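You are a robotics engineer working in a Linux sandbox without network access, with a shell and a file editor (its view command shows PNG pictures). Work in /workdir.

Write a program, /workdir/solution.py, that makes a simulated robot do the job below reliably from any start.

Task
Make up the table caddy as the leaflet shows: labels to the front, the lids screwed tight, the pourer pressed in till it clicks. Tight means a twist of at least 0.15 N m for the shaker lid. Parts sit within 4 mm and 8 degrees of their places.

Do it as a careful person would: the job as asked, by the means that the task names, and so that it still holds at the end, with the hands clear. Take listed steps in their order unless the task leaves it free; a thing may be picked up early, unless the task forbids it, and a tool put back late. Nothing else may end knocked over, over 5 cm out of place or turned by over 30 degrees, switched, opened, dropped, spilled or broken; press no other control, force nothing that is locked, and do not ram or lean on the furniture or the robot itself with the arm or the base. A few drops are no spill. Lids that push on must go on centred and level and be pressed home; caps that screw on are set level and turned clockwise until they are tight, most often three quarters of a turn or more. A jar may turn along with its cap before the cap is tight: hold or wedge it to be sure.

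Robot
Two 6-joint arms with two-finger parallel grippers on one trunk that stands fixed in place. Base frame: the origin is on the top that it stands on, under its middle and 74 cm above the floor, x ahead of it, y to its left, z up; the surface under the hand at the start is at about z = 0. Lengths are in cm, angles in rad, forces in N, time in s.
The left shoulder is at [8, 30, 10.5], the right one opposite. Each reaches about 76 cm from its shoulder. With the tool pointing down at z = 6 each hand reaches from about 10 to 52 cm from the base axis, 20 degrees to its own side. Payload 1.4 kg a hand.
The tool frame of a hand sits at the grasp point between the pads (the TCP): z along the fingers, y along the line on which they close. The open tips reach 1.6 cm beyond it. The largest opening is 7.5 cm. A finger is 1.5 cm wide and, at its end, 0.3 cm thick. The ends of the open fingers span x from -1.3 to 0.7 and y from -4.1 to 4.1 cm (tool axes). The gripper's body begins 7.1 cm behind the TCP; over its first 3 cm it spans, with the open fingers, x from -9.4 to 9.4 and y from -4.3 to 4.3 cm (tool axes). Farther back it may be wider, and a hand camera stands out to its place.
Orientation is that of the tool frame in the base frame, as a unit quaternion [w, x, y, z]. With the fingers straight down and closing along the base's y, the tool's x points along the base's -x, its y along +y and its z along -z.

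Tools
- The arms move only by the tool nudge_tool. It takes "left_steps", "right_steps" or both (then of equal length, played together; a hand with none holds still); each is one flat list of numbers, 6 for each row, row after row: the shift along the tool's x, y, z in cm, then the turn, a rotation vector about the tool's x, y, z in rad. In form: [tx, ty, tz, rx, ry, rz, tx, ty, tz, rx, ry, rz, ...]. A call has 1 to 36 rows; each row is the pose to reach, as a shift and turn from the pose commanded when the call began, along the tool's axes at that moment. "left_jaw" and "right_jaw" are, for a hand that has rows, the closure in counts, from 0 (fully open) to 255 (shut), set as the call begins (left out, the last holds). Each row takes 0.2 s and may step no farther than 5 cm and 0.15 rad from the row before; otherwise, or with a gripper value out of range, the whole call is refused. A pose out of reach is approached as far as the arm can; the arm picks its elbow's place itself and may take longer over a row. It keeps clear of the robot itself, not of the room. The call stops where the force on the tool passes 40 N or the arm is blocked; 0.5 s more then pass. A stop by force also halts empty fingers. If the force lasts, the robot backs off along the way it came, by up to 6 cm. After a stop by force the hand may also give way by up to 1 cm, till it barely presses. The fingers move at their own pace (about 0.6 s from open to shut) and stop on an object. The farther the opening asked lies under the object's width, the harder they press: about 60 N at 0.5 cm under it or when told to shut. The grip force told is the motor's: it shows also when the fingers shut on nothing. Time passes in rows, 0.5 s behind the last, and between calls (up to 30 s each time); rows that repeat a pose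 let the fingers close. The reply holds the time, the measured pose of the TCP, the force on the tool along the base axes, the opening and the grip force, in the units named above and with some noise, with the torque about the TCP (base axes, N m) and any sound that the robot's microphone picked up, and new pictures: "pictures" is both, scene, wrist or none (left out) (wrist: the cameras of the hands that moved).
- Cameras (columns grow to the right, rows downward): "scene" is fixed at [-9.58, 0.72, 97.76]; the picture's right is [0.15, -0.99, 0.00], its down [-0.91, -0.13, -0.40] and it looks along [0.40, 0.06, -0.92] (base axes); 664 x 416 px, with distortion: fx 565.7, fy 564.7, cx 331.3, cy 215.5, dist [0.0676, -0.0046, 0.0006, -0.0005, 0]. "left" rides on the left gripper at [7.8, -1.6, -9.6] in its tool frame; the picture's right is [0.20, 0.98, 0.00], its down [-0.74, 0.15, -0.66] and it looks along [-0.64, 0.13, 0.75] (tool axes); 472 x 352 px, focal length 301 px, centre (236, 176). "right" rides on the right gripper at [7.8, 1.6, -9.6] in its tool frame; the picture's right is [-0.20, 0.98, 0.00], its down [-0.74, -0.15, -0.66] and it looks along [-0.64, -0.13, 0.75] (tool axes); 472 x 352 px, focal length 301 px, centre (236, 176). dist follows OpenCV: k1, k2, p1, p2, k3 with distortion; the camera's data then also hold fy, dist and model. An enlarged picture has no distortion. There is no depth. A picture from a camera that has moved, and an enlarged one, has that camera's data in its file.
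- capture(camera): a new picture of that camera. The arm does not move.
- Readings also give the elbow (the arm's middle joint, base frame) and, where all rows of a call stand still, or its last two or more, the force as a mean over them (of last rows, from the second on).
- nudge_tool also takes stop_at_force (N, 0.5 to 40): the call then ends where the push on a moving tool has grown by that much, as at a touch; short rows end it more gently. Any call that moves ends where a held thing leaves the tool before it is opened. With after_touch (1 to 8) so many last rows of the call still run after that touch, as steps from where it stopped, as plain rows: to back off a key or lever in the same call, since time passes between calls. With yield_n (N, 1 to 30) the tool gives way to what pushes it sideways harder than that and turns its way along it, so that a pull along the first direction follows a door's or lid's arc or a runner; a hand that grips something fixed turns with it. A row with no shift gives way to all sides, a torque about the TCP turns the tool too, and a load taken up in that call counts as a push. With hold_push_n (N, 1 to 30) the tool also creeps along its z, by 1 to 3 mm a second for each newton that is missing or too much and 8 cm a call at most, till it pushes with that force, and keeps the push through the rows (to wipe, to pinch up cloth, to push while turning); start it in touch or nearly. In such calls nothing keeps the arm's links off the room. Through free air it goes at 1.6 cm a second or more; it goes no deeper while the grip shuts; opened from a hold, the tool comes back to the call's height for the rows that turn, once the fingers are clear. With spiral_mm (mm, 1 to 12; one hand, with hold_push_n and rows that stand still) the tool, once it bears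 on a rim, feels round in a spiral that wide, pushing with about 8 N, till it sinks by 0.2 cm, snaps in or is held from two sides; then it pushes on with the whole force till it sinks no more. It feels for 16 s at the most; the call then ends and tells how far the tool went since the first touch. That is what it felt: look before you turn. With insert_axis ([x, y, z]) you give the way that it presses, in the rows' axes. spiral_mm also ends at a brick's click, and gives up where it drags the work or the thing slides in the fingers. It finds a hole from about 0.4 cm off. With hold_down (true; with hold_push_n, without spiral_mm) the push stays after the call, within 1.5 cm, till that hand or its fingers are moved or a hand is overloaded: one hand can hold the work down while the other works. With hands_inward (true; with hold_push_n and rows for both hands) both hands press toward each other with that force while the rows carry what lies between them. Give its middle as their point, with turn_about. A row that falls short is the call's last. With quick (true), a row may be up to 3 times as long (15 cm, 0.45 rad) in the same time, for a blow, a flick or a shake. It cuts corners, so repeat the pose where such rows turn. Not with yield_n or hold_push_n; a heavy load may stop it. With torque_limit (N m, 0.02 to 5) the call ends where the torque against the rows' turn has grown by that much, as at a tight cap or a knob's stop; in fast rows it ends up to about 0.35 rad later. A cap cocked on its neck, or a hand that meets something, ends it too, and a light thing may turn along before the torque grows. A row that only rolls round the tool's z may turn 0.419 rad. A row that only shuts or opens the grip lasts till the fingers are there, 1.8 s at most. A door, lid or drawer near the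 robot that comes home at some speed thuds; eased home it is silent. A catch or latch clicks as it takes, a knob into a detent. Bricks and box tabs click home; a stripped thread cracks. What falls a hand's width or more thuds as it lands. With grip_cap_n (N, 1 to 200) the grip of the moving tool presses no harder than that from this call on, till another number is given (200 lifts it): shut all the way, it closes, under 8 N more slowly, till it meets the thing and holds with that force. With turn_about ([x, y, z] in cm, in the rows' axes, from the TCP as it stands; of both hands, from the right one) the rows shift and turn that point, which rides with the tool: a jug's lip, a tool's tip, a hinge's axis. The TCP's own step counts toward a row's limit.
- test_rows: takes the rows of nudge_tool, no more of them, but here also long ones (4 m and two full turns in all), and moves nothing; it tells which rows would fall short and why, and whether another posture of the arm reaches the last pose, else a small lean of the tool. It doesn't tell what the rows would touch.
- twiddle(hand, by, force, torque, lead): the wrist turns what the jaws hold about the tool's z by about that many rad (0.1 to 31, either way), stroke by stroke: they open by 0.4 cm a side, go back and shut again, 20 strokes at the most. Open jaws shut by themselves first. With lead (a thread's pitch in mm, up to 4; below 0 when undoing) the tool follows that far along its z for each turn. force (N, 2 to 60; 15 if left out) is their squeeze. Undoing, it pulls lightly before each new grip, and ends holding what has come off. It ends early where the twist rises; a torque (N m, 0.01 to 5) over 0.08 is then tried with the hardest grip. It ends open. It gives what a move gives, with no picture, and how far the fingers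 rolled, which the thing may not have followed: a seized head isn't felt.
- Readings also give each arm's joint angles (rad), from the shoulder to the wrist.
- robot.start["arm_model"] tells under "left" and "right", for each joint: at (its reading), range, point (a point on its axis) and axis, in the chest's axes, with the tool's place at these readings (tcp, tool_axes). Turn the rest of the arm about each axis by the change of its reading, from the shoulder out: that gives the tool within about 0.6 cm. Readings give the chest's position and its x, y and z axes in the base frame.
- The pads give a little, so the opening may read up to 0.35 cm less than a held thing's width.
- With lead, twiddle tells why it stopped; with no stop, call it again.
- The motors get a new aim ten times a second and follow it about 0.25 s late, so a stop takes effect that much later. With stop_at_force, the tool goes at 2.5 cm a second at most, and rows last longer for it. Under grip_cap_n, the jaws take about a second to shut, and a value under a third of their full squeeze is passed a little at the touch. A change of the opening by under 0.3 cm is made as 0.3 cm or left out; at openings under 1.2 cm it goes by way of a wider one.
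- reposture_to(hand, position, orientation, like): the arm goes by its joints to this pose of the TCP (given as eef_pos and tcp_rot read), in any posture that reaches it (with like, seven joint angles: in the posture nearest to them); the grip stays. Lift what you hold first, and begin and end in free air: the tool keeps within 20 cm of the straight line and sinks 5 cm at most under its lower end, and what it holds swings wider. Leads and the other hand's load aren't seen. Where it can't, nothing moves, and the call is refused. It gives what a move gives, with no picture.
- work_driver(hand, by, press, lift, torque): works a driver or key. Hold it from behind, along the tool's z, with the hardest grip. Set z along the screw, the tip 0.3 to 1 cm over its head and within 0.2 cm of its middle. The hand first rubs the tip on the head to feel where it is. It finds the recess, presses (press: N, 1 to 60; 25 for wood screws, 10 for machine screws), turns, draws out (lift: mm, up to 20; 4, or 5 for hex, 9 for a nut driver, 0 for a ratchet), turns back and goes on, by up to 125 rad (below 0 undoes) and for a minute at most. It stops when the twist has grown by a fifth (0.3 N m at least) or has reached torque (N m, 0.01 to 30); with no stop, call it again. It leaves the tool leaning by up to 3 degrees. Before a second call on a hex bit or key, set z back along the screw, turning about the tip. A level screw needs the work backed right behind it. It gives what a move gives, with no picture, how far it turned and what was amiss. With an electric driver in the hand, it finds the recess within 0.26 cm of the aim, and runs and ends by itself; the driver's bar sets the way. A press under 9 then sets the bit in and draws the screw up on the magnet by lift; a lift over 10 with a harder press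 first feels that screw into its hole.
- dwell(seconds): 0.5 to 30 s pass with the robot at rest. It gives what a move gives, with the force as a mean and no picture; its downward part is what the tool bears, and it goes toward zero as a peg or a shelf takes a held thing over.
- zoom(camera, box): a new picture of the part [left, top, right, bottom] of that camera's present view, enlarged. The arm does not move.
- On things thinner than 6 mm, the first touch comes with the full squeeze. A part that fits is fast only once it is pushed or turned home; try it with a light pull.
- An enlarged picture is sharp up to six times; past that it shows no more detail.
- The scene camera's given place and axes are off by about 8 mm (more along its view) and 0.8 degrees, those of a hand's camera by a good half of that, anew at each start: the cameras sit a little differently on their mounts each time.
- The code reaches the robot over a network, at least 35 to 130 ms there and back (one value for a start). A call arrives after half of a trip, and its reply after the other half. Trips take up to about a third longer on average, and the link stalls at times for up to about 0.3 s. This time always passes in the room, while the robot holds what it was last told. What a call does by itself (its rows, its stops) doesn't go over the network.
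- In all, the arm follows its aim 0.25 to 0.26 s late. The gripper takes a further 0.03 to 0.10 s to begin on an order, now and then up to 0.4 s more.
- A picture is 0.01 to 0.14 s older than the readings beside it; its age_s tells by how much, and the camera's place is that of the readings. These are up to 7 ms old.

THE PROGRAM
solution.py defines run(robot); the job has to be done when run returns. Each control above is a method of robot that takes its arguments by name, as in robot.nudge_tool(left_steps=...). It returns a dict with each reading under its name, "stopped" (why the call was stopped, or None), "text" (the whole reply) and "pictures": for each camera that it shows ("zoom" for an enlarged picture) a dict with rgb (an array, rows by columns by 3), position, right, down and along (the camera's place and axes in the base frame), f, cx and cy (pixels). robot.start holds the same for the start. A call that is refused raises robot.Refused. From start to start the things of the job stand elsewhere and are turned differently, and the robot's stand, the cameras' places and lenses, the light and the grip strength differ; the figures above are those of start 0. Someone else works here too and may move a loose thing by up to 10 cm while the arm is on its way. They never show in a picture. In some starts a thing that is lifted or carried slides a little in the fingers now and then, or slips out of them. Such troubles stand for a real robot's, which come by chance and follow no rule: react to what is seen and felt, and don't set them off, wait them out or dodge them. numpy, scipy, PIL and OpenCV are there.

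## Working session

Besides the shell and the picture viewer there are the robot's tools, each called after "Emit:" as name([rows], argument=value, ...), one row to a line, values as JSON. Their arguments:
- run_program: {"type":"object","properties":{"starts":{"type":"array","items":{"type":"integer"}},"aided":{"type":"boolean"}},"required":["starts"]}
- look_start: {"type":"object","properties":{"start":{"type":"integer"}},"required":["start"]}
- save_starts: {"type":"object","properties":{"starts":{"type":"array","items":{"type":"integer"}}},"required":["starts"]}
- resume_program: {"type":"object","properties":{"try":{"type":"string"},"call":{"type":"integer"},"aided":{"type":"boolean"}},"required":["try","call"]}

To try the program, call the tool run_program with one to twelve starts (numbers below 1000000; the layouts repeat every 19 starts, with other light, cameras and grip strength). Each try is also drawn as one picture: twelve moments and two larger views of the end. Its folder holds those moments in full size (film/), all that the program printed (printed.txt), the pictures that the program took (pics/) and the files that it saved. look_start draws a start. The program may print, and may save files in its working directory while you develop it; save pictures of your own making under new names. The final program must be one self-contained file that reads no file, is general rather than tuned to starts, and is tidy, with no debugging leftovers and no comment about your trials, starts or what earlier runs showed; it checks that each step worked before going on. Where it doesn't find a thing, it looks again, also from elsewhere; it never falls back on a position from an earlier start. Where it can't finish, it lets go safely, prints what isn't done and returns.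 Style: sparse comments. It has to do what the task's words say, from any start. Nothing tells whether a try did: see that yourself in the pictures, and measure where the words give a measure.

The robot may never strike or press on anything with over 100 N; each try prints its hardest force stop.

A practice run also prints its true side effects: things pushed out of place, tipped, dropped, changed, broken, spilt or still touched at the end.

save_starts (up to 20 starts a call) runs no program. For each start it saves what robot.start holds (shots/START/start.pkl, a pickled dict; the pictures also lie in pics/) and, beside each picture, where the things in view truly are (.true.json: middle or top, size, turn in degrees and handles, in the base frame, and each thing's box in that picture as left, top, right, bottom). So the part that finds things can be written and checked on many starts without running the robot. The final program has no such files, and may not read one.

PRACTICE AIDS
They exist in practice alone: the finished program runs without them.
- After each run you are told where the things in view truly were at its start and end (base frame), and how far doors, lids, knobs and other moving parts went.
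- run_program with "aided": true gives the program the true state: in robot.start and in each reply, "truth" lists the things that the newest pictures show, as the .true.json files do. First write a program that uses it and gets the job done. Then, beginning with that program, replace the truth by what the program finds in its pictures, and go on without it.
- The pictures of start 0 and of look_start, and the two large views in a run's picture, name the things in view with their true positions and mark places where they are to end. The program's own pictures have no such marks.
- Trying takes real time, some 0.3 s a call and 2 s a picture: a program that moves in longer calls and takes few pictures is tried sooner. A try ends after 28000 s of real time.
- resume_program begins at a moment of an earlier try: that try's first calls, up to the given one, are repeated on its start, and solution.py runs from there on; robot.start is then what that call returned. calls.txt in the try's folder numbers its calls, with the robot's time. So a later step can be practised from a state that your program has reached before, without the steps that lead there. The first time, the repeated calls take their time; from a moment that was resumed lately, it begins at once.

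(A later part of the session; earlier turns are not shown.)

```bash
cd /workdir && wc -l src/*.py dev/*.py && cat src/a_geom.py
```

```text
   156 src/a_geom.py
   271 src/b_vision.py
   123 src/c_shapes.py
    65 src/d_room.py
   286 src/e_arm.py
    66 src/f_calib.py
    65 src/h_bench.py
    12 dev/build.py
    15 dev/c1.py
     8 dev/c10.py
    28 dev/c2.py
    27 dev/c3.py
    29 dev/c4.py
    43 dev/c5.py
    31 dev/c6.py
    16 dev/c7.py
    19 dev/c8.py
    13 dev/c9.py
    14 dev/common.py
    27 dev/data.py
    61 dev/exp1_body.py
    17 dev/exp2.py
    29 dev/exp2_body.py
    95 dev/gather.py
    20 dev/harness.py
    43 dev/kin.py
    25 dev/kin2.py
    10 dev/lay.py
    11 dev/m1.py
    16 dev/m2.py
    66 dev/m3.py
    15 dev/mont.py
    10 dev/show.py
    13 dev/t1.py
    15 dev/t2.py
    22 dev/t3.py
    24 dev/t4.py
    25 dev/t5.py
    28 dev/t6.py
    16 dev/t7.py
   113 dev/trk.py
    63 dev/x1.py
    20 dev/x2.py
    44 dev/xlib.py
  2115 total
"""Makes up the table caddy with two arms, guided by their hand cameras. Lengths in cm, angles in rad."""
import itertools
from dataclasses import dataclass, field

import cv2
import numpy as np
from scipy.spatial.transform import Rotation

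UP = np.array([0.0, 0.0, 1.0])
norm = np.linalg.norm


class Trouble(Exception):
    """A step did not work; it may be tried afresh."""


# ---------------------------------------------------------------- poses

def pose(R=None, p=(0.0, 0.0, 0.0)):
    R, p = np.eye(3) if R is None else np.asarray(R), np.asarray(p, float)
    T = np.zeros(np.broadcast_shapes(R.shape[:-2], p.shape[:-1]) + (4, 4))
    T[..., :3, :3], T[..., :3, 3], T[..., 3, 3] = R, p, 1.0
    return T


def shift(p):
    return pose(None, p)


def inv(T):
    Rt = np.swapaxes(T[..., :3, :3], -1, -2)
    return pose(Rt, -(Rt @ T[..., :3, 3:])[..., 0])


def rot(axis, angle):
    angle = np.asarray(angle, float)
    R = np.zeros(angle.shape + (3, 3))
    j, k = (axis + 1) % 3, (axis + 2) % 3
    R[..., axis, axis] = 1.0
    R[..., j, j] = R[..., k, k] = np.cos(angle)
    R[..., k, j], R[..., j, k] = np.sin(angle), -np.sin(angle)
    return R


def spin(axis, angle):
    return pose(rot(axis, angle))


def twist(x):
    """Pose from a shift and a rotation vector."""
    x = np.asarray(x, float)
    R = Rotation.from_rotvec(x[..., 3:].reshape(-1, 3)).as_matrix()
    return pose(R.reshape(x.shape[:-1] + (3, 3)), x[..., :3])


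def untwist(T):
    w = Rotation.from_matrix(T[..., :3, :3].reshape(-1, 3, 3)).as_rotvec()
    return np.concatenate([T[..., :3, 3], w.reshape(T.shape[:-2] + (3,))], -1)


def apply(T, P):
    """Points P (n, 3) or (3,) carried by one pose or by a stack of poses."""
    P = np.asarray(P, float)
    if P.ndim == 1:
        return T[..., :3, :3] @ P + T[..., :3, 3]
    return P @ np.swapaxes(T[..., :3, :3], -1, -2) + T[..., None, :3, 3]


def unit(v):
    return v / (norm(v, axis=-1, keepdims=True) + 1e-12)


def apart(A, B):
    """Distance and angle between two poses."""
    x = untwist(inv(A) @ B)
    return norm(x[..., :3], axis=-1), norm(x[..., 3:], axis=-1)


def between(A, B, fractions):
    return A @ twist(np.outer(fractions, untwist(inv(A) @ B)))


def grid(*axes):
    return np.array(list(itertools.product(*axes)), float)


def wrap(angle, period=2 * np.pi):
    return (angle + period / 2) % period - period / 2


# ---------------------------------------------------------------- kinematics

SIDES = {"left": 1.0, "right": -1.0}
AXES = (2, 1, 1, 1, 0, 2)
LINKS = np.array([[0, 0, 0], [2, 0, 10.5], [0, 0, 26.4], [24.5, 0, 6], [0, 0, -7.4], [0, 0, 0]], float)
FLANGE = pose(np.diag([-1.0, 1.0, -1.0]), (-4.4, 0.0, -16.63))
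LOWER = np.array([-2.2, -1.45, -1.15, -3.05, -1.45, -2.03])
UPPER = np.array([2.2, 2.0, 1.42, -0.05, 1.45, 2.03])


def forward(q):
    """Tool pose, joint points and joint axes in the frame of the arm's foot."""
    R = np.broadcast_to(np.eye(3), q.shape[:-1] + (3, 3))
    p, points, axes = np.zeros(q.shape[:-1] + (3,)), [], []
    for i in range(6):
        p = p + R @ LINKS[i]
        points.append(p)
        axes.append(R[..., AXES[i]])
        R = R @ rot(AXES[i], q[..., i])
    return pose(R, p) @ FLANGE, np.stack(points, -2), np.stack(axes, -2)


def backward(T):
    """Elbow-up joint angles for a tool pose; NaN where it is out of reach."""
    W = T @ inv(FLANGE)
    p = W[..., :3, 3]
    turn = np.arctan2(p[..., 1], p[..., 0])
    N = rot(2, -turn) @ W[..., :3, :3]
    pitch = np.arctan2(N[..., 0, 2], N[..., 2, 2])
    r = np.hypot(p[..., 0], p[..., 1]) - LINKS[4, 2] * np.sin(pitch) - LINKS[1, 0]
    z = p[..., 2] - LINKS[4, 2] * np.cos(pitch) - LINKS[1, 2]
    upper, fore = norm(LINKS[2]), norm(LINKS[3])
    with np.errstate(invalid="ignore"):
        bend = np.arccos((r * r + z * z - upper ** 2 - fore ** 2) / (2 * upper * fore))
    shoulder = np.arctan2(r, z) - np.arctan2(fore * np.sin(bend), upper + fore * np.cos(bend))
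    elbow = bend - np.arctan2(LINKS[3, 0], LINKS[3, 2])
    return np.stack([turn, shoulder, elbow, pitch - shoulder - elbow,
                     -np.arcsin(np.clip(N[..., 1, 2], -1, 1)), np.arctan2(N[..., 1, 0], N[..., 1, 1])], -1)


def gravity_torques(q):
    T, p, axes = forward(q)
    centres = np.stack([p[..., 1, :], (p[..., 1, :] + p[..., 2, :]) / 2, (p[..., 2, :] + p[..., 3, :]) / 2,
                        p[..., 4, :], p[..., 5, :], apply(T, (-4.0, 0.0, -10.0))], -2)
    weight = 0.0981 * np.array([0.2, 1.47, 1.0, 0.47, 0.4, 0.9])[:, None]
    beyond = np.cumsum((weight * centres)[..., ::-1, :], -2)[..., ::-1, :] - np.cumsum(weight[::-1], 0)[::-1] * p
    return (np.cross(beyond, -UP) * axes).sum(-1)


def room_to_limits(q):
    return np.nan_to_num(np.minimum(q - LOWER, UPPER - q).min(-1), nan=-1.0)


def hand_spheres(side, opening):
    """Spheres (x, y, z, radius) that fill the fingers, the gripper's body and the camera, in the tool frame."""
    profile = [(1.45, -0.8, 0.3), (0.7, -1.5, 0.4), (0.0, -2.1, 0.5), (-1.0, -3.0, 0.7), (-2.0, -4.0, 1.0),
               (-3.0, -5.1, 1.35), (-4.0, -6.3, 1.7), (-5.0, -8.0, 2.15), (-6.3, -10.3, 2.7)]
    out = []
    for z, back, thick in profile:
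        r = thick / 2
        for x in np.linspace(back + r, 0.75 - r, int((0.75 - back) / (0.9 + r)) + 2):
            out += [(x, s * (opening / 2 + r), z, r) for s in (-1, 1)]
    out += [(x, y, -7.9, 1.35) for x in (-8.9, -6.7, -4.4, -2.3, -0.5) for y in (-3.4, -1.1, 1.1, 3.4)]
    out += [(-4.4, 0, -11, 3.3), (-4.4, 0, -14, 3.3), (-8.4, 0, -10.3, 1.8), (8.5, -1.7 * side, -10.5, 2.2)]
    out += [(x, -0.17 * (x + 1.5) * side, -11.8 + 0.1 * x, 0.9) for x in (0.0, 1.7, 3.4, 5.1)]
    return np.array(out)
```

```bash
cd /workdir && cat src/b_vision.py src/c_shapes.py
```

```text
from a_geom import *  # BUILD
from scipy.spatial import ConvexHull


# ---------------------------------------------------------------- shapes

def loft(rings, n=32):
    """Corners of a body with rounded-square sections, each given as (height, half width[, corner radius])."""
    a = (np.arange(n) + 0.5) * 2 * np.pi / n
    way = np.c_[np.cos(a), np.sin(a)]
    out = []
    for z, half, *corner in rings:
        r = corner[0] if corner else half
        out.append(np.c_[np.sign(way) * (half - r) + way * r, np.full(n, z)])
    return np.concatenate(out)


def block(lo, hi):
    return grid(*zip(lo, hi))


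def faces_of(corners):
    return np.unique(ConvexHull(corners).equations.round(5), axis=0)


def hidden(P, eye, faces, slack=0.03):
    """Whether a convex body lies between the points and the eye."""
    depth = P @ faces[:, :3].T + faces[:, 3] + slack
    rate = (eye - P) @ faces[:, :3].T
    t = -depth / np.where(np.abs(rate) < 1e-9, 1e-9, rate)
    enter = np.where(rate <= -1e-9, t, 0.0).max(1)
    leave = np.where(rate > -1e-9, t, 1.0).min(1)
    return np.maximum(enter, 0) < np.minimum(leave, 1)


class Shape:
    """The edges that a thing shows in a picture, as sample points, and the convex bodies that hide them."""

    def __init__(self, step):
        self.step, self.bodies = step, []
        self.P, self.D, self.N = np.zeros((0, 3)), np.zeros((0, 3)), np.zeros((0, 2, 3))
        self.crease, self.weight = np.zeros(0, bool), np.zeros(0)

    def edge(self, a, b, normals, crease, weight):
        a, b = np.asarray(a, float), np.asarray(b, float)
        n = max(1, round(norm(b - a) / self.step))
        self.P = np.r_[self.P, a + np.outer((np.arange(n) + 0.5) / n, b - a)]
        self.D = np.r_[self.D, np.tile(unit(b - a), (n, 1))]
        self.N = np.r_[self.N, np.tile(normals, (n, 1, 1))]
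        self.crease = np.r_[self.crease, [crease] * n]
        self.weight = np.r_[self.weight, [weight * min(1.0, norm(b - a) / self.step)] * n]

    def line(self, points, closed=True, facing=(0, 0, 0), weight=1.0):
        points = list(points)
        for a, b in zip(points, points[1:] + points[:closed]):
            self.edge(a, b, np.array([facing, facing], float), True, weight)
        return self

    def body(self, corners, opaque=True, weight=1.0, crease=0.5):
        hull = ConvexHull(corners)
        for i, others in enumerate(hull.neighbors):
            for k, j in enumerate(others):
                normals = hull.equations[[i, j], :3]
                bend = np.arccos(min(1.0, normals[0] @ normals[1]))
                if i < j and bend > 0.01:
                    self.edge(*corners[np.delete(hull.simplices[i], k)], normals, bend > crease, weight)
        return self.screen(corners) if opaque else self

    def screen(self, corners):
        self.bodies.append(faces_of(corners))
        return self

    def facing(self, eye):
        front = ((eye[..., None, :] - self.P)[..., None, :] * self.N).sum(-1) >= 0
        return np.where(self.crease, front.any(-1), front[..., 0] != front[..., 1])

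    def seen(self, eye):
        index = np.flatnonzero(self.facing(eye))
        for faces in self.bodies:
            index = index[~hidden(self.P[index], eye, faces)]
        return index


# ---------------------------------------------------------------- pictures

class Shot:
    """A picture, the pose of its camera, and what is known to stand in its way."""

    def __init__(self, picture, T):
        self.rgb, self.T = np.asarray(picture["rgb"]), T
        self.f, self.c = float(picture["f"]), np.array([picture["cx"], picture["cy"]]) - 0.5
        self.size = np.array(self.rgb.shape[1::-1])
        self.smooth = cv2.GaussianBlur(self.rgb.astype(np.float32), (0, 0), 0.7)
        self.covered = np.zeros(self.rgb.shape[:2], np.uint8)
        self.screens, self.cache = [], {}

    @property
    def eye(self):
        return self.T[:3, 3]

    def pixels(self, Q):
        return Q[..., :2] / np.maximum(Q[..., 2:], 0.5) * self.f + self.c

    def project(self, P):
        return self.pixels(apply(inv(self.T), P))

    def rays(self, uv):
        return unit(np.c_[(uv - self.c) / self.f, np.ones(len(uv))] @ self.T[:3, :3].T)

    def at(self, image, uv):
        i = np.clip(np.rint(uv), 0, self.size - 1).astype(int)
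        return image[i[..., 1], i[..., 0]]

    def sample(self, image, uv):
        uv = uv.astype(np.float32)
        return cv2.remap(image, uv[..., 0], uv[..., 1], cv2.INTER_LINEAR, borderMode=cv2.BORDER_REPLICATE)

    def open_at(self, uv):
        return ((uv > 2) & (uv < self.size - 3)).all(-1) & (self.at(self.covered, uv) == 0)

    def cover(self, corners, grow):
        """Marks the outline of a convex body, given in the camera's frame, as hidden."""
        corners = corners[corners[:, 2] > 0.5]
        hull = cv2.convexHull(np.clip(self.pixels(corners), -9000, 9000).astype(np.int32))
        cv2.fillConvexPoly(self.covered, hull, 1)
        cv2.polylines(self.covered, [hull], True, 1, max(1, int(2 * grow * self.f)))

    def clear(self, P, but=None):
        free = np.ones(len(P), bool)
        for owner, T, faces in self.screens:
            if owner is not but:
                free &= ~hidden(apply(inv(T), P), apply(inv(T), self.eye), faces, 0.0)
        return free

    def edge_maps(self, blur):
        """For twelve directions, how clearly an edge runs across them near each pixel."""
        if "edges" not in self.cache:
            image = np.log(self.smooth + 20)
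            gx, gy = cv2.Sobel(image, -1, 1, 0) / 8, cv2.Sobel(image, -1, 0, 1) / 8
            xx, xy, yy = (gx * gx).sum(2), (gx * gy).sum(2), (gy * gy).sum(2)
            maps = []
            for c, s in zip(np.cos(np.arange(12) * np.pi / 12).tolist(), np.sin(np.arange(12) * np.pi / 12).tolist()):
                energy = np.maximum(c * c * xx + 2 * c * s * xy + s * s * yy, 0)
                maps.append(np.sqrt(energy) / (np.sqrt(energy) + 0.04) * (energy / (xx + yy + 1e-9)) ** 3)
            self.cache["edges"] = maps
        if blur not in self.cache:
            disc = cv2.getStructuringElement(cv2.MORPH_ELLIPSE, (2 * blur + 1,) * 2)
            maps = np.array([cv2.GaussianBlur(cv2.dilate(m, disc), (0, 0), blur) for m in self.cache["edges"]])
            self.cache[blur] = ((maps - 0.8 * maps.mean(0)) * (self.covered == 0)).astype(np.float16)
        return self.cache[blur]

    def edges_across(self, uv, normal, reach):
        """Offsets and strengths of the edges met along each normal."""
        steps = np.arange(-reach - 1, reach + 1.01, 0.5)
        line = uv[:, None] + normal[:, None] * steps[:, None]
        along = (normal[:, ::-1] * (-1, 1))[:, None]
        profile = sum(self.sample(self.smooth, line + k * along) for k in (-2, -1, 0, 1, 2)) / 5
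        slope = norm(profile[:, 2:] - profile[:, :-2], axis=2)
        a, b, c = slope[:, :-2], slope[:, 1:-1], slope[:, 2:]
        peak = (b >= a) & (b > c)
        contrast = peak * b / (profile[:, 2:-2].mean(2) + 20)
        return steps[2:-2] + peak * 0.25 * (a - c) / np.minimum(a - 2 * b + c, -1e-9), contrast / (contrast + 0.04)


def image_normals(Q, D):
    t = unit(D[..., :2] * Q[..., 2:] - Q[..., :2] * D[..., 2:])
    return t[..., ::-1] * (-1, 1)


def edge_scores(shape, poses, shot, blur, most=120):
    """For many poses at once: the summed agreement with the picture's edges, and the amount in view."""
    maps, M = shot.edge_maps(blur), inv(shot.T) @ poses
    eyes = inv(M)[:, :3, 3]
    index = shape.seen(eyes.mean(0)) if eyes.std(0).max() < 6 else np.flatnonzero(shape.crease)
    total = shape.weight[index].sum()
    index = index[::len(index) // most + 1]
    weight = shape.weight[index] * total / max(shape.weight[index].sum(), 1e-9)
    score, amount = [], []
    for part in np.array_split(M, len(M) // 2000 + 1):
        Q = apply(part, shape.P[index])
        uv, n = shot.pixels(Q), image_normals(Q, shape.D[index] @ np.swapaxes(part[:, :3, :3], 1, 2))
        w = shot.open_at(uv) * (Q[..., 2] > 1) * weight
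        i = np.clip(np.rint(uv), 0, shot.size - 1).astype(int)
        way = np.rint(np.arctan2(n[..., 1], n[..., 0]) * 12 / np.pi).astype(int) % 12
        score.append((maps[way, i[..., 1], i[..., 0]] * w).sum(1))
        amount.append(w.sum(1))
    return np.concatenate(score), np.concatenate(amount)


@dataclass
class Fit:
    T: np.ndarray
    score: float = 0.0
    amount: float = 0.0
    info: np.ndarray = field(default_factory=lambda: np.zeros((6, 6)))

    @property
    def support(self):
        return self.score / max(self.amount, 1e-9)


def stiffness(*sigmas):
    return np.diag(1.0 / np.square(sigmas))


def fit_edges(shape, T, shots, prior, widths=(4, 3, 2, 1.4, 1, 0.8), play=0.0, anchor=None, owner=None):
    """Draws a shape's pose onto the edges in the shots.

    prior is the information that holds it to the anchor pose; each shot may be off sideways by about play.
    """
    anchor = T if anchor is None else anchor
    size = 6 + 2 * len(shots)
    slips, result = np.zeros(size - 6), Fit(T)
    hold = np.zeros((size, size))
    hold[:6, :6] = prior
    hold[6:, 6:] = np.diag(np.repeat([(norm(s.eye - T[:3, 3]) / s.f / max(play, 1e-4)) ** 2 for s in shots], 2))
    for width in widths:
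        rows = []
        for k, shot in enumerate(shots):
            M = inv(shot.T) @ T
            index = shape.seen(inv(M)[:3, 3])
            Q = apply(M, shape.P[index])
            uv = shot.pixels(Q) + slips[2 * k:2 * k + 2]
            keep = shot.open_at(uv) & (Q[:, 2] > 1) & shot.clear(apply(T, shape.P[index]), owner)
            if keep.sum() < 4:
                continue
            index, Q, uv = index[keep], Q[keep], uv[keep]
            n = image_normals(Q, shape.D[index] @ M[:3, :3].T)
            g = (shot.f / Q[:, 2:] * np.c_[n, -(n * Q[:, :2]).sum(1) / Q[:, 2]]) @ M[:3, :3]
            J = np.zeros((len(n), size))
            J[:, :6], J[:, 6 + 2 * k:8 + 2 * k] = np.c_[g, np.cross(shape.P[index], g)], n
            rows.append((J, *shot.edges_across(uv, n, int(3 * width) + 1), shape.weight[index]))
        if not rows:
            return Fit(T)
        J, offset, strength, weight = (np.concatenate(part) for part in zip(*rows))
        away, x = np.r_[untwist(inv(anchor) @ T), slips], np.zeros(size)
        for _ in range(4):
            w = strength * np.exp(-0.5 * ((offset - (J @ x)[:, None]) / width) ** 2)
            best = w.argmax(1)[:, None]
            w, miss = np.take_along_axis(w, best, 1)[:, 0], np.take_along_axis(offset, best, 1)[:, 0]
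            H = J.T @ (J * (weight * w * w)[:, None]) / width ** 2
            x = np.linalg.solve(H + hold, J.T @ (weight * w * w * miss) / width ** 2 - hold @ away)
        T, slips = T @ twist(x[:6]), slips + x[6:]
        result = Fit(T, float(weight @ w), float(weight.sum()), H[:6, :6])
    return result


def sweep(shape, T, shot, reach):
    """Poses of the shape, near T, that suit a shot whose camera may point wrongly by up to reach (rad)."""
    centre = apply(inv(shot.T) @ T, shape.P.mean(0))
    aim = twist(np.r_[0, 0, 0, unit(np.cross(UP, centre)) * np.arccos(unit(centre)[2])])
    poses, step = T[None], 5 / shot.f
    for blur, turns, rolls, depths in ((3, np.arange(-reach, reach + step, step), (-0.07, 0, 0.07), (0,)),
                                       (1, np.arange(-3, 4) * 0.4 * step, (-0.03, 0, 0.03), (-1, 0, 1))):
        moves = shot.T @ aim @ twist(grid([0], [0], depths, turns, turns, rolls)) @ inv(shot.T @ aim)
        picked = []
        for start in poses:
            tried = moves @ start
            picked += list(tried[distinct(tried[:, :3, 3], edge_scores(shape, tried, shot, blur)[0], 1.0,
                                          4 if len(poses) == 1 else 1)])
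        poses = np.array(picked)
    return poses


def distinct(points, scores, gap, count):
    """Indices of the best-scoring points that lie at least gap apart."""
    scores, out = np.array(scores, float), []
    while len(out) < count and np.isfinite(scores).any():
        out.append(int(np.nanargmax(scores)))
        scores[norm(points - points[out[-1]], axis=1) < gap] = -np.inf
    return out
from b_vision import *  # BUILD


# ---------------------------------------------------------------- the things

POCKETS = {"cheese": 11.7, "chilli": 3.9, "oregano": -3.9, "oil": -11.7}
POCKET_X, POCKET_HALF, CADDY_FLOOR, CADDY_TOP = -1.39, 2.47, 0.75, 3.05
SLOT = np.array([3.76, 0.0, 4.55])
BOARD_TOP = 0.8


@dataclass(eq=False)
class Solid:
    """A box whose upright edges may be rounded."""
    T: np.ndarray
    half: np.ndarray
    corner: float = 0.0

    def distance(self, P):
        d = np.abs(P) - self.half
        side = d[..., :2] + self.corner
        side = norm(np.maximum(side, 0), axis=-1) + np.minimum(side.max(-1), 0) - self.corner
        return np.hypot(np.maximum(side, 0), np.maximum(d[..., 2], 0)) + np.minimum(np.maximum(side, d[..., 2]), 0)


def slab(lo, hi, corner=0.0, T=np.eye(4)):
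    return Solid(T @ shift(np.add(lo, hi) / 2), np.subtract(hi, lo) / 2, corner)


def post(half, z0, z1, corner=None):
    return slab((-half, -half, z0), (half, half, z1), half if corner is None else corner)


@dataclass(eq=False)
class Kind:
    """How a thing looks and what room it takes. Its frame lies in its underside, with the front toward -x."""
    shape: Shape
    solids: list
    height: float = 0.0
    round: bool = False

    def __post_init__(self):
        self.middle = np.array([0.0, 0.0, self.height / 2])
        self.corners = np.concatenate([apply(s.T, loft([(z, s.half[0], s.corner) for z in (-s.half[2], s.half[2])], 16)
                                             if s.corner else block(-s.half, s.half)) for s in self.solids])
        self.radius = norm(self.corners - self.middle, axis=1).max()


def rectangle(x, y, z, dx, dy):
    return [(x - dx, y - dy, z), (x + dx, y - dy, z), (x + dx, y + dy, z), (x - dx, y + dy, z)]


def caddy_kind():
    shape, half, ridge = Shape(0.7), POCKET_HALF, SLOT[2]
    section = [(-5, 0), (-4.96, 3.08), (2.39, 3.03), (2.48, ridge), (5.04, ridge - 0.02), (5, 0)]
    for x, z in section:
        shape.line([(x, -15.48, z), (x, 15.48, z)], closed=False)
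    for y in (-15.48, 15.48):
        shape.line([(x, y, z) for x, z in section])
    for y in POCKETS.values():
        for level in (CADDY_TOP, CADDY_FLOOR):
            shape.line([(x, dy, z - 0.03 * (x - POCKET_X)) for x, dy, z in rectangle(POCKET_X, y, level, half, half)])
        shape.line([(-5.02, y + dy, z) for z, dy, _ in rectangle(1.85, 0, 0, 0.83, 2.62)], facing=(-1, 0, 0),
                   weight=0.5)
    shape.line(rectangle(*SLOT, 0.35, 1.1))
    walls = [-15.4] + sorted(y + s * (half + 0.03) for y in POCKETS.values() for s in (-1, 1)) + [15.4]
    for a, b in zip(walls[::2], walls[1::2]):
        shape.screen(block((-4.9, a, 0), (4.9, b, 2.95)))
    for x0, x1, top in ((-4.9, 4.9, 0.65), (-4.9, POCKET_X - half, 3.05), (POCKET_X + half, 4.9, 2.95), (2.5, 5, 4.5)):
        shape.screen(block((x0, -15.4, 0), (x1, 15.4, top)))
    return Kind(shape, [slab((-5, -15.5, 0), (5, 15.5, CADDY_TOP)), slab((2.4, -15.5, 0), (5, 15.5, ridge))], ridge)


def jar_kind(level, shoulder, neck, foot, lip, height, label):
    shape = Shape(0.4).body(loft([(0.25, 2.05, 0.82), (level, 2.05, 0.82)]))
    shape.body(loft([(0.0, 2.3, 0.82), (shoulder, 2.3, 0.82)]), opaque=False, weight=0.5)
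    shape.body(loft([(foot, neck), (lip, neck)]), opaque=False, weight=0.5, crease=np.pi)
    shape.line(loft([(lip, neck)]), weight=0.4)
    kind = Kind(shape, [post(2.3, 0, shoulder, 0.8), post(2.2, shoulder, foot), post(neck + 0.1, foot, height)], height)
    kind.level, kind.label = level, label
    return kind


def pourer_kind():
    shape = Shape(0.2).body(loft([(1.2, 1.25), (2.41, 1.25), (2.72, 0.9)]))
    shape.body(loft([(2.72, 0.42), (6.24, 0.23)], 16)).body(loft([(0, 0.8), (1.2, 0.9)]), weight=0.5)
    return Kind(shape, [post(0.9, 0, 1.2), post(1.25, 1.2, 2.7), post(0.45, 2.7, 6.4)], 6.4, True)


def boxes_kind(step, *boxes):
    shape = Shape(step)
    for x, y, z0, z1 in boxes:
        shape.body(block((-x, -y, z0), (x, y, z1)))
    return Kind(shape, [slab((-x, -y, z0), (x, y, z1)) for x, y, z0, z1 in boxes], boxes[-1][-1])


def leaflet_kind():
    shape, sheet = Shape(1.5), shift((-9.15, 0, 0)) @ spin(1, np.pi / 6)
    shape.line(apply(sheet, [(0, y, z) for z, y, _ in rectangle(15, 0, 0, 14.8, 21)]))
    for z in (13.7, 26.7):
        shape.line(apply(sheet, [(0, -20.2, z), (0, 20.2, z)]), closed=False)
    for y in np.arange(-2, 3) * 10.1:
        shape.line(apply(sheet, [(0, y, 1), (0, y, 26.7)]), closed=False)
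    return Kind(shape, [slab((-0.3, -21, 0), (5, 21, 30.3), T=sheet), slab((0, -21, 0), (9.7, 21, 15))], 26.5)


CADDY, POURER, LEAFLET = caddy_kind(), pourer_kind(), leaflet_kind()
SHAKER = jar_kind(5.41, 5.75, 1.8, 6.3, 7.55, 8.2, 3.8)
CRUET = jar_kind(7.9, 8.45, 1.15, 10.0, 12.25, 12.6, 4.7)
LID = Kind(Shape(0.3).body(loft([(0, 2.2), (1.44, 2.2), (1.8, 1.8)])), [post(2.2, 0, 1.8)], 1.8, True)
SIGN = boxes_kind(0.4, (0.24, 0.97, 0, 8.9), (0.24, 2.78, 8.9, 14.15))
REST = boxes_kind(0.5, (2, 3, 0, 0.3), (1.0, 2.0, 0.3, 3.45))
BOARD = boxes_kind(1.0, (12.95, 8.97, 0, BOARD_TOP))


def finger_corners(opening):
    """Corners of convex pieces that enclose the fingers and the palm, in the tool frame."""
    profile = [(1.62, -0.8, 0.3), (-1.5, -3.6, 0.8), (-4.0, -6.3, 1.75), (-6.0, -10.2, 2.7), (-7.2, -10.2, 2.7)]
    pieces = [block((-10, -opening / 2 - 2.7, -9), (0.9, opening / 2 + 2.7, -6.5))]
    for s, pair in itertools.product((-1, 1), zip(profile, profile[1:])):
        pieces.append(np.array([(x, s * (opening / 2 + y), z) for z, back, thick in pair
                                for x in (back, 0.75) for y in (0, thick)]))
    return pieces
```

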